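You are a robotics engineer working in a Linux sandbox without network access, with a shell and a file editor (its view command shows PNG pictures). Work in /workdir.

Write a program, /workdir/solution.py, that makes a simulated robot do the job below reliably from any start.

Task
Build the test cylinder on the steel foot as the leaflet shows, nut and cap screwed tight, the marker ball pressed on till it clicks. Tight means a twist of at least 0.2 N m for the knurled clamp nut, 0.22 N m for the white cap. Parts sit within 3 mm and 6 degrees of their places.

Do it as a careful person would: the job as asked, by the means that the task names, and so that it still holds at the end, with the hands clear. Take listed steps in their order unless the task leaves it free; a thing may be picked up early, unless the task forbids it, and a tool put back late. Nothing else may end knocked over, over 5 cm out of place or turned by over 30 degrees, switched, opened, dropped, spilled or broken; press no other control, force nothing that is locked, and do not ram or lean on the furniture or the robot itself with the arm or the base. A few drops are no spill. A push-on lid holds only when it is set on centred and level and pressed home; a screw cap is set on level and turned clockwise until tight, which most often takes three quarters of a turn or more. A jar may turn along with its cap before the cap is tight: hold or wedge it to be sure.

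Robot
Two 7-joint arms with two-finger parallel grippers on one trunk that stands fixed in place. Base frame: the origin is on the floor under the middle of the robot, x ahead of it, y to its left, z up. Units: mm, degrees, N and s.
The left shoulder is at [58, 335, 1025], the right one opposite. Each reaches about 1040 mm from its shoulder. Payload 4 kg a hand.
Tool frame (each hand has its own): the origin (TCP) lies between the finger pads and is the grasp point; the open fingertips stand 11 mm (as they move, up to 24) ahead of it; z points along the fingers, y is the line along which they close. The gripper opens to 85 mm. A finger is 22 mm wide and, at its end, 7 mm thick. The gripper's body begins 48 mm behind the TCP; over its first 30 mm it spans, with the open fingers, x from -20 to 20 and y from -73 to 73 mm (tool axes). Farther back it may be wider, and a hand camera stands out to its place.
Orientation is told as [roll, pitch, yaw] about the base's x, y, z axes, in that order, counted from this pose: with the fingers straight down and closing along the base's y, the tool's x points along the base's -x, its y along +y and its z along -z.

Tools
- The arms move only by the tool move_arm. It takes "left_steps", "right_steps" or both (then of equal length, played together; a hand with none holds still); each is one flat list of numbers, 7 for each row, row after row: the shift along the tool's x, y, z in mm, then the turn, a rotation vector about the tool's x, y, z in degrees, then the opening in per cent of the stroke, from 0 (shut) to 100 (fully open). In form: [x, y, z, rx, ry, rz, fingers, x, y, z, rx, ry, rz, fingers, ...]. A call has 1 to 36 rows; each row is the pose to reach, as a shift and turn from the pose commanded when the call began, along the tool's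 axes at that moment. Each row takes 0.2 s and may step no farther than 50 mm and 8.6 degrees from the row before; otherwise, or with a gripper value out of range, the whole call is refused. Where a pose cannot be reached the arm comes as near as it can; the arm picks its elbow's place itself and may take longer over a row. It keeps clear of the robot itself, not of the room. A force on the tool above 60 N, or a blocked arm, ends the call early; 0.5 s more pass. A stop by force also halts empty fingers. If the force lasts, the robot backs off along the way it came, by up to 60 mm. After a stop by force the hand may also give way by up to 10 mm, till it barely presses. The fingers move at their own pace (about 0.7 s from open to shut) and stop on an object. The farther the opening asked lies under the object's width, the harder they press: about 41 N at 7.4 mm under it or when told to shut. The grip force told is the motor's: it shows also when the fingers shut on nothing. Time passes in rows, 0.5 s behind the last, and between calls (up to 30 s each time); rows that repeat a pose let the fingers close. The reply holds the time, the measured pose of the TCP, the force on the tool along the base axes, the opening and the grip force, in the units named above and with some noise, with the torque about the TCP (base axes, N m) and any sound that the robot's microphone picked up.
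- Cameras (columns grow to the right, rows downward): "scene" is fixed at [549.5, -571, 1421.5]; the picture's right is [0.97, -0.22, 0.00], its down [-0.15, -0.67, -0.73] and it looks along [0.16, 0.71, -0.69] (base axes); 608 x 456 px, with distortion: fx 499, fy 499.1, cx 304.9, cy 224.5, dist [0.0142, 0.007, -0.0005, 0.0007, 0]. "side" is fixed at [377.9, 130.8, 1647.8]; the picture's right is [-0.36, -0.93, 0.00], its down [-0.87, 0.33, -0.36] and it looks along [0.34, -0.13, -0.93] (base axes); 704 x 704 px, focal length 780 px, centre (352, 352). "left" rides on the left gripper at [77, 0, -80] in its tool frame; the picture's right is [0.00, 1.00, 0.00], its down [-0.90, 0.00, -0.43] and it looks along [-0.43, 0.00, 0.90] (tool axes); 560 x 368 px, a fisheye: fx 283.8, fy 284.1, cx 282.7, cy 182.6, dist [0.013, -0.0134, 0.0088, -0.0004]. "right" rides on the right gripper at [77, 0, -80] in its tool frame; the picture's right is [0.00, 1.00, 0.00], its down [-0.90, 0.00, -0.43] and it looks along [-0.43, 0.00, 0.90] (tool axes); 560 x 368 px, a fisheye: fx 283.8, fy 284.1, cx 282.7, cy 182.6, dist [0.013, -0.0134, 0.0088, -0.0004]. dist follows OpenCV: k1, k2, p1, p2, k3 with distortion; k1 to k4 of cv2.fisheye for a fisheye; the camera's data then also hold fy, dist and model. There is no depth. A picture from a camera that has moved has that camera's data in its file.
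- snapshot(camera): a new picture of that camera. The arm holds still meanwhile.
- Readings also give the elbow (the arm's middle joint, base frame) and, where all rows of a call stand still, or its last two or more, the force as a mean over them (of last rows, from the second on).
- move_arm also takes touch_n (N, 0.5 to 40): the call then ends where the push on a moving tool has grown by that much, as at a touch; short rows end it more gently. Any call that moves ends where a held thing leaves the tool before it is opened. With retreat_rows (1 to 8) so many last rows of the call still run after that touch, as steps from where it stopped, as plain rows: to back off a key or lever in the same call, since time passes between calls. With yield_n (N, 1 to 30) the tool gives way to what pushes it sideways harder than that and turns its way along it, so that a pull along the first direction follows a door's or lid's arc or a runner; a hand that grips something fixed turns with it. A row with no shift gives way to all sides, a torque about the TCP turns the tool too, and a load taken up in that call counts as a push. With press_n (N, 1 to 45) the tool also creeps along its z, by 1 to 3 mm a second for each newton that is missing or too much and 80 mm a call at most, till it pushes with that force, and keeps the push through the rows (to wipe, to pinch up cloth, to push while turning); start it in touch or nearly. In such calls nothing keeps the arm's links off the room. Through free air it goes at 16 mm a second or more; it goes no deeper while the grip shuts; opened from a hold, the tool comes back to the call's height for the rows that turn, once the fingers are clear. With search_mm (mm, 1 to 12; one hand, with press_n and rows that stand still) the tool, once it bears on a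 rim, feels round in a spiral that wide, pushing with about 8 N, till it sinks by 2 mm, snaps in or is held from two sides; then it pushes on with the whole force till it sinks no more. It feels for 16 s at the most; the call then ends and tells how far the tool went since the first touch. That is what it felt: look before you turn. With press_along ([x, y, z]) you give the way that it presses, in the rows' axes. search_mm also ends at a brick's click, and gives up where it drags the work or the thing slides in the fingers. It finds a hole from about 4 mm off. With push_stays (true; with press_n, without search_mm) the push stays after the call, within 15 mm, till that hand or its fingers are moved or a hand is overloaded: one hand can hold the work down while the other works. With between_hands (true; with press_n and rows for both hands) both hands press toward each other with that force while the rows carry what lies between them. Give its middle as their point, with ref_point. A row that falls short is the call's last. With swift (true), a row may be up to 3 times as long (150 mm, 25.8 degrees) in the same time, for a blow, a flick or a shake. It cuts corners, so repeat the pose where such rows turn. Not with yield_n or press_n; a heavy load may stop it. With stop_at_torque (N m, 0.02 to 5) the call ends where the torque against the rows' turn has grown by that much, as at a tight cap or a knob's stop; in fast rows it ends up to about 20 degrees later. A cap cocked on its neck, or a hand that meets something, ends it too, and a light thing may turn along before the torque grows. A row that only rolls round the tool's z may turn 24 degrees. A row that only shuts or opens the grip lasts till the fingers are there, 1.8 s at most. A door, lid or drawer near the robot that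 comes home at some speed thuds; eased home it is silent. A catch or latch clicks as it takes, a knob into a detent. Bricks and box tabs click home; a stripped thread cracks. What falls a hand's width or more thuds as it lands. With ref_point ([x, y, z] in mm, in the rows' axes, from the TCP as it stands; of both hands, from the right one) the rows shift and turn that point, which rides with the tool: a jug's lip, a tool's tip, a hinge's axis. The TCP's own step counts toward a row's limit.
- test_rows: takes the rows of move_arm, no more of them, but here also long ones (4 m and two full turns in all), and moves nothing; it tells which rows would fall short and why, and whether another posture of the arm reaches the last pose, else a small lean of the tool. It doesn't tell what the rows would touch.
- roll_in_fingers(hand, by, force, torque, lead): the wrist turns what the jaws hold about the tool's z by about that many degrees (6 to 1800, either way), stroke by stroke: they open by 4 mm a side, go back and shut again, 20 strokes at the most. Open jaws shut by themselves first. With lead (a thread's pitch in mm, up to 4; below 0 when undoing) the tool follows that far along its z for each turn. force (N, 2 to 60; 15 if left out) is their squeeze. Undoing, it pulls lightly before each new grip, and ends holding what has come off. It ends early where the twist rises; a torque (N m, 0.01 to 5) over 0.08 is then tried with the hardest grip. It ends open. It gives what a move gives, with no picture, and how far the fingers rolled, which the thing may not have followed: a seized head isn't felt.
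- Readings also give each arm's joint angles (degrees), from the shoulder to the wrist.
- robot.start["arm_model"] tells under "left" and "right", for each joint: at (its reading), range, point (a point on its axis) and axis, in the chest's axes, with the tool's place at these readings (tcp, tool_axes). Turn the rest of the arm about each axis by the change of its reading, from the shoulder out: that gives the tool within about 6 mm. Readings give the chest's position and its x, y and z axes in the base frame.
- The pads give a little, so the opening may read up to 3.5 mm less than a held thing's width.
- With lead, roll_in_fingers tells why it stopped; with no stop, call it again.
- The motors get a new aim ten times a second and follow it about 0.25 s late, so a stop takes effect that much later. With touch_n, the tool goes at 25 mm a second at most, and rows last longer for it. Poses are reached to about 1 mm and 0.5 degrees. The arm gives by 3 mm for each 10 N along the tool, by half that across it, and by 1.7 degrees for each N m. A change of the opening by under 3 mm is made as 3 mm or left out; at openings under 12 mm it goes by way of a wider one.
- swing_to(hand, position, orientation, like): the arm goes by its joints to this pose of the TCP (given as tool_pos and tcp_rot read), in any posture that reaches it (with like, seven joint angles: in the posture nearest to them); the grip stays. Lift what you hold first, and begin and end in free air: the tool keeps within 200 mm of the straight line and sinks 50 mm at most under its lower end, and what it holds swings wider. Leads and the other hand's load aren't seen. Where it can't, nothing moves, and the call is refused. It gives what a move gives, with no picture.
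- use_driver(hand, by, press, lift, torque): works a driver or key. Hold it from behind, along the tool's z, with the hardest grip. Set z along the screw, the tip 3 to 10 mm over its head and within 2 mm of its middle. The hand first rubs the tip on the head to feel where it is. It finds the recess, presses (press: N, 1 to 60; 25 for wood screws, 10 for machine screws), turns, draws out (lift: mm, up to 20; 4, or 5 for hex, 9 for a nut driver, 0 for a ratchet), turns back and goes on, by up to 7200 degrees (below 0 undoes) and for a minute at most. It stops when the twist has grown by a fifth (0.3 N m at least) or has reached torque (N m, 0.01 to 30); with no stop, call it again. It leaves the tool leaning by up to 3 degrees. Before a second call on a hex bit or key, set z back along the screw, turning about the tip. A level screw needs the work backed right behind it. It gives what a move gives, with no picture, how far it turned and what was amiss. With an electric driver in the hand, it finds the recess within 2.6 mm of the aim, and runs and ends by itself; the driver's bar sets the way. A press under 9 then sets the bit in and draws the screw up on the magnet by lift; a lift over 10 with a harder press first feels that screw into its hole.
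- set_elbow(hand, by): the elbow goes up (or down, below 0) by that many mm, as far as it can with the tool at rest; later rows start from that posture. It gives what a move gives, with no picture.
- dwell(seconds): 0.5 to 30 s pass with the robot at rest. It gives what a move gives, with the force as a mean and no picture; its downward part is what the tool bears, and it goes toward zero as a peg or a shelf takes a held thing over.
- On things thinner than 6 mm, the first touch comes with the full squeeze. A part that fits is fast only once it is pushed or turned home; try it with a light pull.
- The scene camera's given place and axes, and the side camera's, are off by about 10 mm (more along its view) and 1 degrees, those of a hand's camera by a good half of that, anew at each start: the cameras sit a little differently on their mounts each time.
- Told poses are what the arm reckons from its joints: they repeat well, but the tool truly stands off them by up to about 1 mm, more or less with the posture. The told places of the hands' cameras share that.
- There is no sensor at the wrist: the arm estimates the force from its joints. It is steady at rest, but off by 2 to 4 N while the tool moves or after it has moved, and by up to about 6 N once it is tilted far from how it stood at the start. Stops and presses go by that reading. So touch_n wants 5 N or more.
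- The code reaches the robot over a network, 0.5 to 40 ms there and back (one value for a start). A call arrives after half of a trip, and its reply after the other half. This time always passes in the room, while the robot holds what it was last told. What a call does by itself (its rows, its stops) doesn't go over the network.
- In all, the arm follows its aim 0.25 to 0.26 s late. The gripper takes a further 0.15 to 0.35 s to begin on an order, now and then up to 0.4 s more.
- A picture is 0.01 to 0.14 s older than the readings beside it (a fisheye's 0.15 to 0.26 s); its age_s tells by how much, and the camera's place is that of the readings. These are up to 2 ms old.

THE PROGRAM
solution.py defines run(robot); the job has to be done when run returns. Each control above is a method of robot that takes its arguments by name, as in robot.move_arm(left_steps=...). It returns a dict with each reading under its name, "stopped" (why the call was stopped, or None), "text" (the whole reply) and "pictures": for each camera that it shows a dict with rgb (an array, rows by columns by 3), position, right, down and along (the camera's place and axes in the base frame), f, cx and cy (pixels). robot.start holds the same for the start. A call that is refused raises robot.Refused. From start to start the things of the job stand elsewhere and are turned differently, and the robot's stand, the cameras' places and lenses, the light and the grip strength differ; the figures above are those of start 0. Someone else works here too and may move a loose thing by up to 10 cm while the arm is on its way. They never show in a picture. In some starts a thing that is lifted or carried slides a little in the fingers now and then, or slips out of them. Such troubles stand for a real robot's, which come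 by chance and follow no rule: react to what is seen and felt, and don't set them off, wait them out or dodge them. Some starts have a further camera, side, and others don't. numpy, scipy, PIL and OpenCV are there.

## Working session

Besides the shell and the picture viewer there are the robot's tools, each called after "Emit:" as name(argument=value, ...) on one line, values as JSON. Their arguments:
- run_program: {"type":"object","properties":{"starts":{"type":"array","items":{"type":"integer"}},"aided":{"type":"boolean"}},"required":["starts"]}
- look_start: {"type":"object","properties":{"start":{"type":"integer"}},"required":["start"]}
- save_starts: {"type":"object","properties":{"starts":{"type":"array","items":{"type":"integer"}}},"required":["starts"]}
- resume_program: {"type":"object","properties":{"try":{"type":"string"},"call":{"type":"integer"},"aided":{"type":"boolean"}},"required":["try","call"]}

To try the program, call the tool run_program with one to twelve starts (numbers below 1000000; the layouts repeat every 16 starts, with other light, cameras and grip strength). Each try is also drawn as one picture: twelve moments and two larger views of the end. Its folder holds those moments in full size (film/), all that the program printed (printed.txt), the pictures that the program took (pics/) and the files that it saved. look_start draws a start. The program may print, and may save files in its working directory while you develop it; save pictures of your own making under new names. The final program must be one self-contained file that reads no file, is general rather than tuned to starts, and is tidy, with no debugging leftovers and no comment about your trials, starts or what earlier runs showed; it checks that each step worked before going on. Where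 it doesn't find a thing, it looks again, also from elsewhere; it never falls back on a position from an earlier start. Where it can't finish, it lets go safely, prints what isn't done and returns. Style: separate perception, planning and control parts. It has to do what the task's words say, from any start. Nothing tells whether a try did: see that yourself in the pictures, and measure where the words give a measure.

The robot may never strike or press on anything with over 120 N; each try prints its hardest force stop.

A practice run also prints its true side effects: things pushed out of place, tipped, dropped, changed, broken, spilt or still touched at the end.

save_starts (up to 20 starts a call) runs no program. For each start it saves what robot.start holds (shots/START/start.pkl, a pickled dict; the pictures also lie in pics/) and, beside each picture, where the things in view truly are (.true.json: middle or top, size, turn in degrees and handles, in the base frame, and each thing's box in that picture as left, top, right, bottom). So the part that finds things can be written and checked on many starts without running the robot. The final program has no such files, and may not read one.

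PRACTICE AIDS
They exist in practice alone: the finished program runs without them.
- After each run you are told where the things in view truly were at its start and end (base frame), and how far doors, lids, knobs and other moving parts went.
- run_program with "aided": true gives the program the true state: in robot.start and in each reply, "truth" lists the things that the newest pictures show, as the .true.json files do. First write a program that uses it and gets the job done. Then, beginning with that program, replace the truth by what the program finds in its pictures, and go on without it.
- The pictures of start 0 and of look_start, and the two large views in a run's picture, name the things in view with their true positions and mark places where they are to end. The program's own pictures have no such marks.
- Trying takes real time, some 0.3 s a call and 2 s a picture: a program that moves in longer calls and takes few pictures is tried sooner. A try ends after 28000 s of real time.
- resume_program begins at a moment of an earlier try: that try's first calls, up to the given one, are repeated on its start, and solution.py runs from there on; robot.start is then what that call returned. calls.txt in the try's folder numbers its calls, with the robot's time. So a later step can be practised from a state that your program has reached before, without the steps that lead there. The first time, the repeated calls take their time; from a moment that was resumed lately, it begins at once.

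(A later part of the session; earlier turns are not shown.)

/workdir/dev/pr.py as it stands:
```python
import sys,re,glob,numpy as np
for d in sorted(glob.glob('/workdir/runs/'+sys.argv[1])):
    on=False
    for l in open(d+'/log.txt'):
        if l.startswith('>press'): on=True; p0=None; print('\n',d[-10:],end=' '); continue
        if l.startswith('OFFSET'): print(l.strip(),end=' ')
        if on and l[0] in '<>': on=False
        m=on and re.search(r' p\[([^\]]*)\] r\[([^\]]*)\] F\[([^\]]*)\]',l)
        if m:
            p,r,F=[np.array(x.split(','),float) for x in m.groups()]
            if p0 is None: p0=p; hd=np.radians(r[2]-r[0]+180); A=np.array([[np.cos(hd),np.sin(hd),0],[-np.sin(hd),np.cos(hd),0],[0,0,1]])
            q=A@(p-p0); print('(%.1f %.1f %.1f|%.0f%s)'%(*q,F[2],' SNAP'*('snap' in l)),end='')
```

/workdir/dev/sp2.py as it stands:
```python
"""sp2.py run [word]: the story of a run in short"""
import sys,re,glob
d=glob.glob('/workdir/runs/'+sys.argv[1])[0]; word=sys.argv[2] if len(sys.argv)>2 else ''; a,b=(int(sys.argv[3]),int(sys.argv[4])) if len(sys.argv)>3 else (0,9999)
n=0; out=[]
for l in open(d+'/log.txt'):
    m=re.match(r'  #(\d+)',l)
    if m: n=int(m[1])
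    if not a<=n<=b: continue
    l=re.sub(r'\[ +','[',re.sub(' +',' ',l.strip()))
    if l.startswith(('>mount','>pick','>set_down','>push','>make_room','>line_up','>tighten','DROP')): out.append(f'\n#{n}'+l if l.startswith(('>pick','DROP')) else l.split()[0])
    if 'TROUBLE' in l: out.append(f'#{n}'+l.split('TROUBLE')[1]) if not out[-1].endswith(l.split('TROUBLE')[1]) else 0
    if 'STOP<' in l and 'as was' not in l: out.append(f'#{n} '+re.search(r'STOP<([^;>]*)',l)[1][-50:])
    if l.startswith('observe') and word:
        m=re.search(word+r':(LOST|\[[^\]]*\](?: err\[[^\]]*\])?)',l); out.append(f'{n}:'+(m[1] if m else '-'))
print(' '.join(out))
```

Emit:
run_program(starts=[17,18,21,22,23,24,25,27], aided=true)

```text
start 17: the program ran to its end; ended at 589 s after 346 calls; force stops 0; side effects: none; picture: runs/024_start17/film.png
truly, at the start (base frame, mm): steel foot middle [649.0, 68.0, 817.0], turned -101.0 degrees; brass weight middle [605.0, 181.0, 747.0], turned 46.0 degrees; white spacer middle [658.0, -33.0, 750.0], turned -115.0 degrees; red damper middle [703.0, -164.0, 747.0], turned 65.0 degrees; blue logger middle [857.0, 27.0, 750.0], turned 1.0 degrees; black spacer middle [732.0, 295.0, 747.0], turned -46.0 degrees; brass weight middle [619.0, -91.0, 747.0], turned -86.0 degrees; wooden sleeve middle [749.0, -411.0, 808.0], turned -25.0 degrees; knurled clamp nut middle [764.0, 175.0, 747.0], turned -112.0 degrees; white cap middle [601.0, 382.0, 755.0], turned 73.0 degrees; marker ball middle [648.0, 247.0, 752.0], turned 121.0 degrees
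truly, at the end (base frame, mm): steel foot middle [650.0, 71.0, 817.0], turned -101.0 degrees; brass weight middle [649.0, 71.0, 857.0], turned 19.0 degrees; white spacer middle [649.0, 71.0, 791.0], turned -117.0 degrees; red damper middle [650.0, 71.0, 808.0], turned 84.0 degrees; blue logger middle [649.0, 71.0, 825.0], turned 10.0 degrees; black spacer middle [649.0, 71.0, 842.0], turned -61.0 degrees; brass weight middle [649.0, 71.0, 773.0], turned -75.0 degrees; wooden sleeve middle [650.0, 71.0, 826.0], turned 16.0 degrees; knurled clamp nut middle [650.0, 71.0, 872.0], turned -160.0 degrees; white cap middle [650.0, 71.0, 902.0], turned 12.0 degrees; marker ball middle [650.0, 71.0, 927.0], turned 146.0 degrees; processor module middle [595.0, -655.0, 749.0], turned -90.0 degrees; sensor board middle [580.0, -740.0, 747.0], turned -96.0 degrees
The test cylinder is built.

start 18: the program ran to its end; ended at 737 s after 386 calls; force stops 0; side effects: none; picture: runs/024_start18/film.png
truly, at the start (base frame, mm): steel foot middle [674.0, 436.0, 817.0], turned 11.0 degrees; brass weight middle [689.0, 78.0, 747.0], turned -154.0 degrees; white spacer middle [610.0, -18.0, 750.0], turned -69.0 degrees; red damper middle [761.0, 133.0, 747.0], turned -73.0 degrees; blue logger middle [771.0, 324.0, 750.0], turned -57.0 degrees; black spacer middle [745.0, 470.0, 747.0], turned 120.0 degrees; brass weight middle [808.0, 71.0, 747.0], turned -180.0 degrees; wooden sleeve middle [636.0, -172.0, 808.0], turned -177.0 degrees; knurled clamp nut middle [605.0, 74.0, 747.0], turned 177.0 degrees; white cap middle [594.0, 424.0, 755.0], turned 105.0 degrees; marker ball middle [642.0, 158.0, 752.0], turned 155.0 degrees
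truly, at the end (base frame, mm): steel foot middle [675.0, 435.0, 817.0], turned 13.0 degrees; brass weight middle [675.0, 436.0, 773.0], turned -154.0 degrees; white spacer middle [676.0, 435.0, 791.0], turned -30.0 degrees; red damper middle [676.0, 436.0, 808.0], turned -15.0 degrees; blue logger middle [676.0, 436.0, 825.0], turned -39.0 degrees; black spacer middle [676.0, 436.0, 842.0], turned 83.0 degrees; brass weight middle [676.0, 436.0, 857.0], turned -148.0 degrees; wooden sleeve middle [676.0, 436.0, 826.0], turned -126.0 degrees; knurled clamp nut middle [675.0, 435.0, 872.0], turned -170.0 degrees; white cap middle [675.0, 435.0, 902.0], turned -174.0 degrees; marker ball middle [675.0, 435.0, 927.0], turned -146.0 degrees; sensor board middle [580.0, -590.0, 747.0], turned -96.0 degrees; processor module middle [595.0, -505.0, 749.0], turned -90.0 degrees
The test cylinder is built.

start 21: the program ran to its end; ended at 641 s after 350 calls; force stops 0; side effects: none; picture: runs/024_start21/film.png
truly, at the start (base frame, mm): steel foot middle [686.0, 58.0, 817.0], turned 101.0 degrees; brass weight middle [688.0, 253.0, 747.0], turned 115.0 degrees; white spacer middle [719.0, -158.0, 750.0], turned 152.0 degrees; red damper middle [613.0, -131.0, 747.0], turned 57.0 degrees; blue logger middle [865.0, 89.0, 750.0], turned 65.0 degrees; black spacer middle [604.0, 326.0, 747.0], turned -138.0 degrees; brass weight middle [684.0, -93.0, 747.0], turned 121.0 degrees; wooden sleeve middle [701.0, -285.0, 808.0], turned 137.0 degrees; knurled clamp nut middle [661.0, 144.0, 747.0], turned -47.0 degrees; white cap middle [838.0, -78.0, 755.0], turned 51.0 degrees; marker ball middle [752.0, -214.0, 752.0], turned 24.0 degrees
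truly, at the end (base frame, mm): steel foot middle [686.0, 59.0, 817.0], turned 102.0 degrees; brass weight middle [686.0, 59.0, 857.0], turned 102.0 degrees; white spacer middle [685.0, 59.0, 791.0], turned 168.0 degrees; red damper middle [686.0, 59.0, 808.0], turned 66.0 degrees; blue logger middle [686.0, 59.0, 825.0], turned 67.0 degrees; black spacer middle [686.0, 59.0, 842.0], turned -161.0 degrees; brass weight middle [686.0, 59.0, 773.0], turned 132.0 degrees; wooden sleeve middle [686.0, 59.0, 826.0], turned 167.0 degrees; knurled clamp nut middle [686.0, 59.0, 872.0], turned -57.0 degrees; white cap middle [686.0, 59.0, 902.0], turned 0.0 degrees; marker ball middle [686.0, 59.0, 927.0], turned -167.0 degrees; processor module middle [595.0, -705.0, 749.0], turned -90.0 degrees; sensor board middle [580.0, -790.0, 747.0], turned -96.0 degrees
wooden sleeve: the part slipped from the right hand
The test cylinder is built.

start 22: the program ran to its end; ended at 552 s after 332 calls; force stops 0; side effects: none; picture: runs/024_start22/film.png
truly, at the start (base frame, mm): steel foot middle [586.0, -45.0, 817.0], turned 31.0 degrees; brass weight middle [676.0, 81.0, 747.0], turned 144.0 degrees; white spacer middle [753.0, -211.0, 750.0], turned 66.0 degrees; red damper middle [786.0, 62.0, 747.0], turned 165.0 degrees; blue logger middle [732.0, 149.0, 750.0], turned 9.0 degrees; black spacer middle [690.0, 304.0, 747.0], turned 154.0 degrees; brass weight middle [636.0, 143.0, 747.0], turned 95.0 degrees; wooden sleeve middle [596.0, -150.0, 808.0], turned 144.0 degrees; knurled clamp nut middle [587.0, 257.0, 747.0], turned -22.0 degrees; white cap middle [836.0, 226.0, 755.0], turned -126.0 degrees; marker ball middle [649.0, 223.0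, 752.0], turned 42.0 degrees
truly, at the end (base frame, mm): steel foot middle [586.0, -46.0, 817.0], turned 29.0 degrees; brass weight middle [586.0, -46.0, 773.0], turned 151.0 degrees; white spacer middle [587.0, -47.0, 791.0], turned 80.0 degrees; red damper middle [586.0, -47.0, 808.0], turned 146.0 degrees; blue logger middle [586.0, -47.0, 825.0], turned -24.0 degrees; black spacer middle [586.0, -47.0, 842.0], turned 130.0 degrees; brass weight middle [586.0, -47.0, 857.0], turned 50.0 degrees; wooden sleeve middle [586.0, -46.0, 826.0], turned 158.0 degrees; knurled clamp nut middle [586.0, -46.0, 872.0], turned -73.0 degrees; white cap middle [586.0, -46.0, 902.0], turned 166.0 degrees; marker ball middle [586.0, -46.0, 927.0], turned 146.0 degrees; processor module middle [595.0, -605.0, 749.0], turned -90.0 degrees; sensor board middle [580.0, -690.0, 747.0], turned -96.0 degrees
The test cylinder is built.

start 23: the program ran to its end; ended at 567 s after 329 calls; force stops 0; side effects: none; picture: runs/024_start23/film.png
truly, at the start (base frame, mm): steel foot middle [668.0, 198.0, 817.0], turned -98.0 degrees; brass weight middle [559.0, 360.0, 747.0], turned -112.0 degrees; white spacer middle [658.0, -135.0, 750.0], turned 122.0 degrees; red damper middle [693.0, -203.0, 747.0], turned -46.0 degrees; blue logger middle [554.0, 25.0, 750.0], turned -7.0 degrees; black spacer middle [758.0, 297.0, 747.0], turned -146.0 degrees; brass weight middle [664.0, 10.0, 747.0], turned 124.0 degrees; wooden sleeve middle [781.0, -101.0, 808.0], turned -134.0 degrees; knurled clamp nut middle [555.0, -57.0, 747.0], turned 166.0 degrees; white cap middle [771.0, -5.0, 755.0], turned 130.0 degrees; marker ball middle [695.0, -319.0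, 752.0], turned -33.0 degrees
truly, at the end (base frame, mm): steel foot middle [669.0, 198.0, 817.0], turned -99.0 degrees; brass weight middle [668.0, 198.0, 773.0], turned -128.0 degrees; white spacer middle [668.0, 198.0, 791.0], turned 141.0 degrees; red damper middle [669.0, 199.0, 808.0], turned -21.0 degrees; blue logger middle [668.0, 198.0, 825.0], turned -6.0 degrees; black spacer middle [669.0, 198.0, 842.0], turned -160.0 degrees; brass weight middle [669.0, 198.0, 857.0], turned 134.0 degrees; wooden sleeve middle [668.0, 198.0, 826.0], turned -111.0 degrees; knurled clamp nut middle [669.0, 198.0, 872.0], turned 146.0 degrees; white cap middle [669.0, 198.0, 902.0], turned 105.0 degrees; marker ball middle [669.0, 198.0, 927.0], turned -143.0 degrees; processor module middle [595.0, -605.0, 749.0], turned -90.0 degrees; sensor board middle [580.0, -690.0, 747.0], turned -96.0 degrees
The test cylinder is built.

start 24: the program ran to its end; ended at 580 s after 336 calls; force stops 0; side effects: none; picture: runs/024_start24/film.png
truly, at the start (base frame, mm): steel foot middle [601.0, -89.0, 817.0], turned 175.0 degrees; brass weight middle [763.0, 107.0, 747.0], turned 127.0 degrees; white spacer middle [792.0, -63.0, 750.0], turned -157.0 degrees; red damper middle [716.0, 27.0, 747.0], turned 137.0 degrees; blue logger middle [597.0, 37.0, 750.0], turned 155.0 degrees; black spacer middle [732.0, 179.0, 747.0], turned -124.0 degrees; brass weight middle [541.0, -164.0, 747.0], turned -18.0 degrees; wooden sleeve middle [779.0, -170.0, 808.0], turned 79.0 degrees; knurled clamp nut middle [597.0, 117.0, 747.0], turned 128.0 degrees; white cap middle [660.0, 338.0, 755.0], turned 39.0 degrees; marker ball middle [673.0, -162.0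, 752.0], turned 63.0 degrees
truly, at the end (base frame, mm): steel foot middle [598.0, -93.0, 817.0], turned 174.0 degrees; brass weight middle [598.0, -93.0, 857.0], turned 105.0 degrees; white spacer middle [597.0, -93.0, 791.0], turned -168.0 degrees; red damper middle [597.0, -93.0, 808.0], turned 130.0 degrees; blue logger middle [598.0, -93.0, 825.0], turned 130.0 degrees; black spacer middle [598.0, -93.0, 842.0], turned -149.0 degrees; brass weight middle [597.0, -93.0, 773.0], turned -9.0 degrees; wooden sleeve middle [598.0, -93.0, 826.0], turned 75.0 degrees; knurled clamp nut middle [598.0, -93.0, 872.0], turned 81.0 degrees; white cap middle [598.0, -93.0, 902.0], turned -41.0 degrees; marker ball middle [598.0, -93.0, 927.0], turned -128.0 degrees; processor module middle [595.0, -705.0, 749.0], turned -90.0 degrees; sensor board middle [580.0, -790.0, 747.0], turned -96.0 degrees
The test cylinder is built.

start 25: the program ran to its end; ended at 587 s after 335 calls; force stops 0; side effects: none; picture: runs/024_start25/film.png
truly, at the start (base frame, mm): steel foot middle [590.0, 249.0, 817.0], turned 56.0 degrees; brass weight middle [774.0, 22.0, 747.0], turned -158.0 degrees; white spacer middle [603.0, 5.0, 750.0], turned -103.0 degrees; red damper middle [771.0, -202.0, 747.0], turned 113.0 degrees; blue logger middle [706.0, 164.0, 750.0], turned 38.0 degrees; black spacer middle [738.0, -63.0, 747.0], turned -104.0 degrees; brass weight middle [576.0, -197.0, 747.0], turned 67.0 degrees; wooden sleeve middle [850.0, -27.0, 808.0], turned 34.0 degrees; knurled clamp nut middle [700.0, 70.0, 747.0], turned -159.0 degrees; white cap middle [674.0, -33.0, 755.0], turned -21.0 degrees; marker ball middle [588.0, -76.0, 752.0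], turned 116.0 degrees
truly, at the end (base frame, mm): steel foot middle [591.0, 247.0, 817.0], turned 58.0 degrees; brass weight middle [592.0, 247.0, 857.0], turned -160.0 degrees; white spacer middle [592.0, 246.0, 791.0], turned -103.0 degrees; red damper middle [592.0, 246.0, 808.0], turned 118.0 degrees; blue logger middle [592.0, 247.0, 825.0], turned 13.0 degrees; black spacer middle [592.0, 247.0, 842.0], turned -107.0 degrees; brass weight middle [592.0, 246.0, 773.0], turned 82.0 degrees; wooden sleeve middle [591.0, 246.0, 826.0], turned 60.0 degrees; knurled clamp nut middle [591.0, 247.0, 872.0], turned 167.0 degrees; white cap middle [591.0, 247.0, 902.0], turned -25.0 degrees; marker ball middle [591.0, 247.0, 927.0], turned -134.0 degrees; processor module middle [595.0, -705.0, 749.0], turned -90.0 degrees; sensor board middle [580.0, -790.0, 747.0], turned -96.0 degrees
The test cylinder is built.

start 27: the program ran to its end; ended at 678 s after 346 calls; force stops 0; side effects: none; picture: runs/024_start27/film.png
truly, at the start (base frame, mm): steel foot middle [722.0, -134.0, 817.0], turned -98.0 degrees; brass weight middle [681.0, 153.0, 747.0], turned 140.0 degrees; white spacer middle [783.0, -334.0, 750.0], turned -103.0 degrees; red damper middle [570.0, -238.0, 747.0], turned -85.0 degrees; blue logger middle [767.0, 41.0, 750.0], turned -167.0 degrees; black spacer middle [556.0, 296.0, 747.0], turned -43.0 degrees; brass weight middle [653.0, -226.0, 747.0], turned 121.0 degrees; wooden sleeve middle [747.0, -229.0, 808.0], turned -178.0 degrees; knurled clamp nut middle [626.0, -70.0, 747.0], turned -46.0 degrees; white cap middle [765.0, 275.0, 755.0], turned -109.0 degrees; marker ball middle [706.0, 6.0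, 752.0], turned -83.0 degrees; processor module middle [595.0, -705.0, 749.0], turned -90.0 degrees; sensor board middle [580.0, -790.0, 747.0], turned -96.0 degrees
truly, at the end (base frame, mm): steel foot middle [722.0, -132.0, 817.0], turned -93.0 degrees; brass weight middle [723.0, -132.0, 857.0], turned 114.0 degrees; white spacer middle [723.0, -131.0, 791.0], turned -83.0 degrees; red damper middle [723.0, -131.0, 808.0], turned -56.0 degrees; blue logger middle [723.0, -131.0, 825.0], turned 170.0 degrees; black spacer middle [722.0, -132.0, 842.0], turned -88.0 degrees; brass weight middle [723.0, -132.0, 773.0], turned 123.0 degrees; wooden sleeve middle [722.0, -132.0, 826.0], turned -169.0 degrees; knurled clamp nut middle [722.0, -132.0, 872.0], turned -77.0 degrees; white cap middle [722.0, -132.0, 902.0], turned 173.0 degrees; marker ball middle [722.0, -132.0, 927.0], turned 142.0 degrees; processor module middle [595.0, -705.0, 749.0], turned -90.0 degrees; sensor board middle [580.0, -790.0, 747.0], turned -96.0 degrees
The test cylinder is built.
```

```bash
cd /workdir; python3 dev/st.py '024*' | cut -c1-330; python3 dev/sp2.py 024_start21 | grep -i "sleeve"; python3 dev/pr.py '024*' | awk '{n=gsub(/\(/,"("); print $1,n}' | tr '\n' ' '; for r in runs/024*; do grep -h "roll_in" $r/log.txt | grep -o "torque': [0-9.]*\|fingers rolled: [0-9.]*\|stopped: [a-z ]\{12\}" | awk '{printf "%s ",$NF}'; echo; done
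```

```text
024_start17 grip 44.5 minq2 20 maxq 77 nudges {'whi@58': 2, 'red@80': 2} | bra-1.2 whi+0.5 red-0.7 blu-1.3 bla-1.5 bra-2.7 knu+5.7 knuT-1.0 woo-0.7 whi+2.4 whiT-0.7 mar-0.0
     #42 lost white; #340 snap
024_start18 grip 22.6 minq2 8 maxq 174 nudges {'bla@113': 2} | bra+0.9 whi-0.6 red-0.5 blu-1.3 bla+0.1 bra-1.9 knu+5.3 knuT-0.8 woo-1.3 whi+1.3 whiT-0.7 mar+0.4
     #154 hold knu d[-1.7 -0.3 2.2] a0.8; #290 swing; #290   #290 swing_to REFUSED it found no way there; nothing moved {'hand': 'left', 'p; #305 swing; #380 snap
024_start21 grip 33.4 minq2 8 maxq 153 nudges {} | bra-0.5 whi+0.4 red-0.7 blu-2.4 bla-1.2 bra-1.9 knu+6.0 knuT-1.5 woo-0.7 whi+1.0 whiT-2.3 mar+0.5
     #143 hold knu d[-2.4 -0.4 3.4] a0.4; #222  the held thing left the tool; #223 the part slipped from the right hand; #267 swing; #344 snap
024_start22 grip 39.4 minq2 13 maxq 105 nudges {'bla@107': 2} | bra-1.0 whi+1.5 red+0.0 blu-0.8 bla+0.1 bra-1.9 knu+4.5 knuT-2.2 woo-1.2 whi+1.5 whiT-1.8 mar+0.3
     #326 snap
024_start23 grip 40.4 minq2 20 maxq 120 nudges {} | bra-0.4 whi+2.0 red-1.5 blu-1.3 bla+0.3 bra-0.6 knu+5.2 knuT-0.6 woo-0.6 whi+2.1 whiT-1.6 mar-0.0
     #323 snap
024_start24 grip 43.6 minq2 16 maxq 173 nudges {'bla@114': 2} | bra-1.2 whi+0.1 red-0.7 blu+0.1 bla+0.5 bra-0.1 knu+5.3 knuT-0.6 woo-0.5 whi+1.5 whiT-1.1 mar+0.5
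     #60 lost red; #307 swing; #330 snap
024_start25 grip 43.4 minq2 17 maxq 175 nudges {'bla@103': 2} | bra+0.8 whi+0.4 red-0.9 blu-1.2 bla+0.1 bra-1.5 knu+5.6 knuT-1.8 woo-2.0 whi+0.5 whiT-2.5 mar+0.2
     #294 short; #296 swing; #329 snap
024_start27 grip 24.5 minq2 9 maxq 151 nudges {} | bra-1.2 whi+0.4 red-0.1 blu-0.8 bla-0.3 bra-2.6 knu+4.9 knuT-1.4 woo-0.8 whi+1.4 whiT-1.6 mar+0.1
     #246 swing; #340 snap
#214>pick wooden sleeve >line_up #222 n row 6 (right hand): the held thing left the tool #223 the part slipped from the right hand >mount 
#223>pick wooden sleeve >line_up >mount 
 0 24_start17 17 24_start18 12 24_start21 14 24_start22 13 24_start23 15 24_start24 11 24_start25 21 24_start27 14 0.21 120.0 at 0.3 78.0 at 
0.21 118.0 at 0.3 63.0 at 
0.21 120.0 at 0.3 78.0 at 
0.21 130.0 at 0.3 63.0 at 
0.21 130.0 at 0.3 63.0 at 
0.21 122.0 at 0.3 63.0 at 
0.21 111.0 at 0.3 98.0 at 
0.21 131.0 at 0.3 78.0 at 
```

```bash
cd /workdir; ls; wc -l src/*; cat dev/build.sh; cat src/a_head.py src/b_view.py
```

```text
dev
pics
runs
shots
solution.py
src
start0
  201 src/a_head.py
  221 src/b_view.py
  262 src/c_spot.py
  234 src/d_world.py
  373 src/e_plan.py
  200 src/f_arms.py
  503 src/g_job.py
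 1994 total
#!/bin/bash
cd /workdir
if [ "$1" = clean ]; then cat src/[a-z]_*.py > solution.py; else cat src/[a-z]_*.py dev/wrap.py > solution.py; fi
python3 -c "import ast;ast.parse(open('solution.py').read())" && wc -l solution.py
"""Builds the test cylinder on its steel foot.

The file has four parts: the kit's and the hand's geometry, perception (pictures to poses),
planning (poses to grasps and ways) and control (the arms, and the steps of the job).
Lengths are in mm and angles in degrees, in the robot's base frame unless said otherwise.
"""
from contextlib import contextmanager, suppress
from dataclasses import dataclass
from functools import lru_cache
from itertools import islice, product

import cv2
import numpy as np
from scipy.ndimage import maximum_filter1d
from scipy.optimize import least_squares, linear_sum_assignment
from scipy.spatial.transform import Rotation

# ======================================================================================
# Geometry
# ======================================================================================

UP = np.array([0.0, 0.0, 1.0])
SIDES = {"left": 1, "right": -1}
NOMINAL_TABLE = 740.0           # only seeds the calibration, which measures the table's height


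def unit(v):
    return np.asarray(v, float) / np.linalg.norm(v)


def level(heading):
    """The level unit vector with this heading."""
    return np.array([np.cos(np.radians(heading)), np.sin(np.radians(heading)), 0.0])


def heading_of(v):
    return float(np.degrees(np.arctan2(v[1], v[0])))


def wrap(angle):
    return (angle + 180.0) % 360.0 - 180.0


def turn(rotvec):
    return Rotation.from_rotvec(rotvec, degrees=True).as_matrix()


def rotvec_of(matrix):
    return Rotation.from_matrix(matrix).as_rotvec(degrees=True)


def angle_between(a, b):
    return float(np.degrees(np.arctan2(np.linalg.norm(np.cross(a, b)), np.dot(a, b))))


def lean(heading, tilt):
    """Tool axes with the fingers `tilt` off straight down toward `heading`, the camera on top."""
    c, s = np.cos(np.radians(tilt)), np.sin(np.radians(tilt))
    x, z = c * level(heading) + s * UP, s * level(heading) - c * UP
    return np.column_stack([x, np.cross(z, x), z])


def facing(axes):
    """The heading of a tool whose fingers close along a level line."""
    return heading_of(axes[:, 1]) + 90.0


def axes_about(axis):
    """Some right-handed axes whose z is `axis`."""
    x = unit(np.cross(UP if abs(axis[2]) < 0.9 else [0.0, 1.0, 0.0], axis))
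    return np.column_stack([x, np.cross(axis, x), axis])


@dataclass(frozen=True)
class Pose:
    """A place and a set of axes (the columns of `axes`)."""
    place: np.ndarray
    axes: np.ndarray

    def to_base(self, points):
        return np.asarray(points, float) @ self.axes.T + self.place

    def to_own(self, points):
        return (np.asarray(points, float) - self.place) @ self.axes

    def shifted(self, by):
        return Pose(self.place + by, self.axes)

    def times(self, other):
        return Pose(self.to_base(other.place), self.axes @ other.axes)

    def inverse(self):
        return Pose(-self.place @ self.axes, self.axes.T)


def standing(x, y, z):
    """The pose of an upright part. A part's z is its axis, its origin the middle of its underside."""
    return Pose(np.array([x, y, z], float), np.eye(3))


@dataclass(frozen=True)
class Shape:
    """A solid of revolution: cylinders (radius, bottom, top), a bore and a sphere (radius, centre)."""
    tiers: tuple
    bore: float = 0.0
    sphere: tuple = ()

    @property
    def radius(self):
        return max([tier[0] for tier in self.tiers] + list(self.sphere[:1]))

    @property
    def height(self):
        return max([tier[2] for tier in self.tiers] + [sum(self.sphere)])

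    def raised(self, by):
        return tuple((r, low + by, high + by) for r, low, high in self.tiers)


@dataclass(frozen=True)
class Thread:
    pitch: float
    travel: float               # from resting on the thread's start to seated
    grip_height: float          # where the fingertips take it to turn it
    twist: float                # the N m that the wrist has to feel
    overrun: tuple              # how far the hand turns on after that: with a weak grip, with a strong one


@dataclass(frozen=True)
class Kind:
    name: str
    shape: Shape
    hue: str                    # the colour class of its pixels
    shade: tuple                # its top's brightness over the table's: least, most
    grip_height: float = 2.0    # where the low corner of the pads takes it
    stances: tuple = (90, 0)    # how its axis rises when it is at rest: as laid out, and after a fall
    support: float = 0.5        # the share of its outline that shows as edges, at least
    thread: Thread = None

    @property
    def width(self):
        return 2 * self.shape.radius

    @property
    def reversible(self):
        return len(self.shape.tiers) == 1 and not self.shape.sphere


def ring(diameter, height):
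    return Shape(((diameter / 2, 0.0, height),), bore=4.5)


ANY_SHADE = (0.0, 9.0)
FOOT = Kind("steel foot", Shape(((26.0, 0.0, 18.0), (21.5, 18.0, 26.0), (4.0, 26.0, 132.0), (2.5, 132.0, 153.0))),
            "plain", (0.6, 9.0), grip_height=3.0, stances=(90,), support=0.4)
BRASS = Kind("brass weight", ring(38, 15), "yellow", ANY_SHADE)
WHITE = Kind("white spacer", ring(28, 20), "plain", (1.1, 9.0))
RED = Kind("red damper", ring(38, 14), "red", ANY_SHADE)
BLUE = Kind("blue logger", ring(38, 20), "blue", ANY_SHADE)
BLACK = Kind("black spacer", ring(24, 15), "plain", (0.0, 0.55))
# The fingers slip on the nut long before its thread suffers, and it gains a little while they do.
NUT = Kind("knurled clamp nut", Shape(((9.0, 0.0, 5.0), (13.0, 5.0, 15.0)), bore=4.2), "plain", (0.6, 9.0),
           stances=(90, 0, 39, -90), thread=Thread(1.25, 7.3, 5.0, twist=0.21, overrun=(1300, 200)))
SLEEVE = Kind("wooden sleeve", Shape(((26.0, 0.0, 136.0),), bore=22.0), "yellow", ANY_SHADE, grip_height=108.0)
CAP = Kind("white cap", Shape(((21.5, 0.0, 7.0), (26.0, 7.0, 22.0), (3.0, 22.0, 30.0))), "plain", (1.1, 9.0),
           grip_height=8.0, stances=(90, 0, -71), thread=Thread(0.8, 3.2, 9.0, twist=0.3, overrun=(20, 20)))
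BALL = Kind("marker ball", Shape(((9.0, 0.0, 10.0),), sphere=(12.5, 22.5)), "plain", (0.6, 1.3),
            stances=(9, 90), support=0.35)
KINDS = (FOOT, BRASS, WHITE, RED, BLUE, BLACK, NUT, SLEEVE, CAP, BALL)

# The leaflet's steps: each part, and how high over the foot's underside it ends.
LEAFLET = ((FOOT, 0), (BRASS, 26), (WHITE, 41), (RED, 61), (BLUE, 75), (BLACK, 95), (BRASS, 110),
           (NUT, 125), (SLEEVE, 18), (CAP, 147), (BALL, 169))

FULL_OPENING = 85.0


def fingertip(width):
    """How far the fingertips stand ahead of the TCP at this opening; the fingers swing on an arc."""
    return 24.2 - 57.15 * (1 - np.sqrt(1 - ((width / 2 - 6) / 57.15) ** 2))


def finger_boxes(width):
    """Both fingers as boxes (x range, y range, z range) in the tool frame."""
    tip, y = fingertip(width), width / 2
    return [box for s in (1, -1) for box in (
        ((-11, 11), (s * y, s * (y + 8)), (tip - 38, tip)),
        ((-8, 8), (s * y, s * (y + 12)), (tip - 30, tip - 14)),
        ((-13.5, 13.5), (s * y, s * (y + 17)), (tip - 44, tip - 30)),
        ((-13.5, 13.5), (s * y, s * (y + 32)), (-75, tip - 44)),
        ((-20, 20), (s * y, s * (y + 14)), (-75, tip - 40)))]


def box_surface(box, step):
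    grid = np.stack(np.meshgrid(*[np.linspace(a, b, int(abs(b - a) / step) + 2) for a, b in box],
                                indexing="ij"), -1)
    outer = np.ones(grid.shape[:3], bool)
    outer[1:-1, 1:-1, 1:-1] = False
    return grid[outer]


# ======================================================================================
# Perception
# ======================================================================================

TABLE_RGB = np.array([136.0, 160.0, 143.0])     # pictures are balanced so that the table has this colour


class View:
    """A hand camera's picture, with the place of the camera and of the hand."""

    def __init__(self, picture, side, tool, width, mount=None):
        self.side, self.tool, self.width = side, tool, width
        axes = np.column_stack([picture["right"], picture["down"], picture["along"]])
        told = Pose(np.array(picture["position"], float), Rotation.from_matrix(axes).as_matrix())
        self.told_mount = tool.inverse().times(told)
        self.focal = np.array([picture["f"], picture["fy"]])
        self.centre = np.array([picture["cx"], picture["cy"]])
        self.lens = np.array(picture["dist"], float)
        self.size = np.array(picture["rgb"].shape[1::-1])
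        self.set_mount(mount)
        self._classify(cv2.GaussianBlur(picture["rgb"].astype(np.float32), (0, 0), 0.6))

    def set_mount(self, mount):
        """Takes in the camera's true pose in the tool frame, if that is known, and masks the fingers."""
        self.camera = self.tool.times(mount or self.told_mount)
        margin = 1.5 if mount else 3.0
        self.hidden = np.zeros(self.size[::-1], np.uint8)
        for box in finger_boxes(self.width):
            grown = [(min(a) - margin, max(a) + margin) for a in box]
            pixels = self.project(self.tool.to_base(box_surface(grown, 12)))
            cv2.fillConvexPoly(self.hidden, cv2.convexHull(np.round(pixels).astype(np.int32)), 1)

    def _bend(self, angle):
        return angle * (1 + sum(k * angle ** (2 * i + 2) for i, k in enumerate(self.lens)))

    def project(self, points, camera=None):
        q = (camera or self.camera).to_own(points)
        r = np.maximum(np.hypot(q[..., 0], q[..., 1]), 1e-9)
        return q[..., :2] * (self._bend(np.arctan2(r, q[..., 2])) / r)[..., None] * self.focal + self.centre

    def on_level(self, pixels, z):
        """Where the rays through these pixels meet the level `z`; far away if they don't."""
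        q = (np.asarray(pixels, float) - self.centre) / self.focal
        r = np.maximum(np.linalg.norm(q, axis=-1, keepdims=True), 1e-9)
        angle = r.copy()
        for _ in range(3):
            angle -= self._bend(angle) - r
        rays = np.concatenate([q / r * np.sin(angle), np.cos(angle)], -1) @ self.camera.axes.T
        return self.camera.place + rays * (z - self.camera.place[2]) / np.minimum(rays[..., 2:], -1e-3)

    def shows(self, pixels, border=2):
        """Which of these pixels lie in the picture and clear of the fingers."""
        inside = np.all((pixels >= border) & (pixels < self.size - 1 - border), axis=-1)
        return inside & (self.at(self.hidden, pixels) == 0)

    def at(self, layer, pixels):
        index = np.clip(np.round(pixels), 0, self.size - 1).astype(int)
        return layer[index[..., 1], index[..., 0]]

    def _classify(self, rgb):
        """Balances the colours on the table and sorts the pixels into colour classes."""
        def chroma(image):
            log = np.log(image + 8)
            return log[..., 1] - (log[..., 0] + log[..., 2]) / 2, log[..., 0] - log[..., 2]

        green, warm = chroma(rgb)
        lit = (rgb[..., 1] > 60) & (rgb.max(-1) < 253) & (self.hidden == 0) & (abs(warm) < 0.5) & (green < 0.3)
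        table = lit & (green > np.percentile(green[lit], 88) - 0.04) if lit.any() else ~lit
        self.rgb = rgb * (TABLE_RGB / np.median(rgb[table], axis=0)).astype(np.float32)
        green, warm = chroma(self.rgb)
        green, warm = green - chroma(TABLE_RGB)[0], warm - chroma(TABLE_RGB)[1]
        table = (np.hypot(green, warm / 2) < 0.06) & (self.rgb[..., 1] > 70)
        weight = cv2.blur(table.astype(np.float32), (61, 61)) + 1e-3
        around = (cv2.blur(self.rgb[..., 1] * table, (61, 61)) + 1e-3 * TABLE_RGB[1]) / weight
        self.shade = (self.rgb.mean(-1) / around).astype(np.float32)
        self.table = table & (self.shade > 0.5)
        red, blue = (warm > 0.4) & (green < -0.33), (warm < -0.3) & (self.shade > 0.25)
        yellow = (warm > 0.3) & ~red
        self.hues = {"red": red, "blue": blue, "yellow": yellow, "plain": ~(self.table | red | blue | yellow)}


# ---------- outlines of solids, and their fit to a picture's edges ----------

def circle(radius, z, count):
    """Points on a circle about the z axis, and their tangents."""
    a = np.arange(count) * 2 * np.pi / count
    return (np.column_stack([radius * np.cos(a), radius * np.sin(a), np.full(count, z)]),
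            np.column_stack([-np.sin(a), np.cos(a), np.zeros(count)]))


def hidden_by(shape, points, eye):
    """Which points the solid hides from the eye, all in the solid's frame."""
    ray = eye - points
    hidden = np.zeros(len(points), bool)
    rise = np.where(abs(ray[:, 2]) < 1e-6, 1e-6, ray[:, 2])
    nearest = -(points[:, :2] * ray[:, :2]).sum(1) / np.maximum((ray[:, :2] ** 2).sum(1), 1e-9)
    for radius, low, high in shape.tiers:
        t = np.sort([(low + 0.1 - points[:, 2]) / rise, (high - 0.1 - points[:, 2]) / rise], axis=0).clip(0, 1)
        first, last, closest = (np.linalg.norm(points[:, :2] + ray[:, :2] * at[:, None], axis=1)
                                for at in (t[0], t[1], nearest.clip(t[0], t[1])))
        through = np.maximum(first, last) < (shape.bore + 0.1 if 0 < shape.bore < radius else 0.0)
        hidden |= (t[1] > t[0]) & (closest < radius - 0.1) & ~through
    if shape.sphere:
        offset = shape.sphere[1] * UP - points
        t = ((offset * ray).sum(1) / (ray ** 2).sum(1)).clip(0, 1)
        hidden |= np.linalg.norm(offset - ray * t[:, None], axis=1) < shape.sphere[0] - 0.1
    return hidden


def pad_edges():
    """The edges of the fully open finger pads that the hand's camera sees, in the tool frame."""
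    edges = [((-11.0, 42.6, -22), (-11.0, 42.6, 4)), ((-6, 42.6, 10.4), (6, 42.6, 10.4)),
             ((11, 44.0, -24), (11, 44.0, 4)), ((11, 49.2, -24), (11, 49.2, -4)),
             ((11, 45, -27.2), (11, 48, -27.2)), ((11, 43.5, 6.8), (11, 48, 6.8))]
    edges = np.concatenate([edges, np.multiply(edges, (1, -1, 1))]) + (0.0, 0.45, 0.0)
    return (np.vstack([np.linspace(a, b, 12) for a, b in edges]),
            np.repeat([unit(b - a) for a, b in edges], 12, axis=0))


def outline(shape, eye):
    """Points on the edges of a solid that the eye sees, and their tangents, in the solid's frame."""
    if not isinstance(shape, Shape):
        return shape            # edges that are given as they are
    pieces = []
    away, toward = np.hypot(eye[0], eye[1]), np.arctan2(eye[1], eye[0])
    for radius, low, high in shape.tiers:
        pieces += [circle(radius, z, int(12 + 2 * radius)) for z in (low, high)]
        heights = np.arange(low + 1.5, high - 1, 4.0)
        for sign in (1, -1) if away > 1.2 * radius else ():
            a = toward + sign * np.arccos(radius / away)
            line = radius * np.array([np.cos(a), np.sin(a), 0]) + heights[:, None] * UP
            pieces.append((line, np.tile(UP, (len(line), 1))))
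    if shape.bore:
        pieces += [circle(shape.bore, z, int(12 + 2 * shape.bore)) for z in (0.0, shape.height)]
    if shape.sphere:
        radius, centre = shape.sphere[0], shape.sphere[1] * UP
        sine = radius / np.linalg.norm(eye - centre)
        points, tangents = circle(radius * np.sqrt(1 - sine ** 2), radius * sine, 44)
        axes = axes_about(unit(eye - centre))
        pieces.append((points @ axes.T + centre, tangents @ axes.T))
    points, tangents = map(np.vstack, zip(*pieces))
    seen = ~hidden_by(shape, points, eye)
    return points[seen], tangents[seen]


def freedom(shifts=(), turns=(), about=np.zeros(3)):
    """The ways in which a pose may be wrong: shifts and turns (about a point), each as long as is likely."""
    rows = [(*shift, 0, 0, 0) for shift in shifts]
    rows += [(*np.cross(about, np.radians(axis)), *axis) for axis in turns]
    return np.array(rows, float)


def moved(pose, twist):
    return Pose(turn(twist[3:]) @ pose.place + twist[:3], turn(twist[3:]) @ pose.axes)


SLIDE = freedom([(10, 0, 0), (0, 10, 0)])


@dataclass
class Fit:
    pose: Pose
    support: float      # the share of the seen outline that lies on an edge
    seen: float         # the share of the outline that the picture shows


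def edge_profiles(view, shape, pose, reach, blockers):
    """The picture's edge strength across the outline, at offsets of up to `reach` pixels."""
    points, tangents = outline(shape, pose.to_own(view.camera.place))
    pixels = view.project(pose.to_base(points))
    along = view.project(pose.to_base(points + 0.1 * tangents)) - pixels
    normals = along[:, ::-1] * (1, -1) / np.maximum(np.linalg.norm(along, axis=1, keepdims=True), 1e-9)
    shown = view.shows(pixels) | (not isinstance(shape, Shape))
    for other, its_pose in blockers:
        shown &= ~hidden_by(other, its_pose.to_own(pose.to_base(points)), its_pose.to_own(view.camera.place))
    if shown.sum() < 8:
        return None
    points, pixels, normals = points[shown], pixels[shown], normals[shown]
    offsets = np.arange(-reach - 1, reach + 1.01, 0.25)
    grid = (pixels[:, None] + offsets[:, None] * normals[:, None]).astype(np.float32)
    colours = cv2.remap(view.rgb, grid, None, cv2.INTER_CUBIC, borderMode=cv2.BORDER_REPLICATE)
    strength = np.linalg.norm(colours[:, 4:] - colours[:, :-4], axis=2)
    return points, normals, offsets[2:-2], strength, shown.mean()


def fit_outline(view, shape, pose, ways=SLIDE, reach=5.0, blockers=()):
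    """Moves a solid, in the given ways, till its outline lies on the picture's edges."""
    start, amounts, support, seen = pose, np.zeros(len(ways)), 0.0, 0.0
    for stage, width in enumerate((reach, 2.0, 1.5, 1.5)):
        profiles = edge_profiles(view, shape, pose, width, blockers)
        if profiles is None:
            return Fit(pose, 0.0, 0.0)
        points, normals, offsets, strength, seen = profiles
        pixels = view.project(pose.to_base(points))
        slopes = np.column_stack([((view.project(moved(pose, 0.01 * way).to_base(points)) - pixels)
                                   * normals).sum(1) / 0.01 for way in ways])
        if stage == 0:
            steps = np.linspace(-reach, reach, min(int(4 * reach) + 1, 73))
            shifts = np.stack(np.meshgrid(steps, steps), -1).reshape(-1, 2)
            index = np.round((shifts @ normals.T - offsets[0]) * 4).clip(0, len(offsets) - 1).astype(int)
            votes = (strength / (strength + 25))[np.arange(len(points)), index].sum(1)
            misses, weights = normals @ shifts[votes.argmax()], np.ones(len(points))
        else:
            before, here, after = strength[:, :-2], strength[:, 1:-1], strength[:, 2:]
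            peaks = (here >= before) & (here > after)
            worth = peaks * here / (here + 25) * np.exp(-0.5 * (offsets[1:-1] / width) ** 2)
            best = np.arange(len(points)), worth.argmax(1)
            curve = np.minimum(before[best] - 2 * here[best] + after[best], -1e-6)
            misses = offsets[1:-1][best[1]] + (0.125 * (before[best] - after[best]) / curve).clip(-0.2, 0.2)
            weights = peaks[best] * here[best] ** 2 / (here[best] ** 2 + 15 ** 2)
            support = float(np.mean(peaks[best] * (here[best] > 8) * (abs(misses) < 1.0)))
        step = np.zeros(len(ways))
        for _ in range(4):
            trust = weights / (1 + ((misses - slopes @ step) / 0.7) ** 2) / 1.5 ** 2 if stage else weights
            step = np.linalg.solve((slopes.T * trust) @ slopes + np.eye(len(ways)),
                                   (slopes.T * trust) @ misses - amounts)
        amounts += step
        pose = moved(start, amounts @ ways)
    return Fit(pose, support, seen)
```

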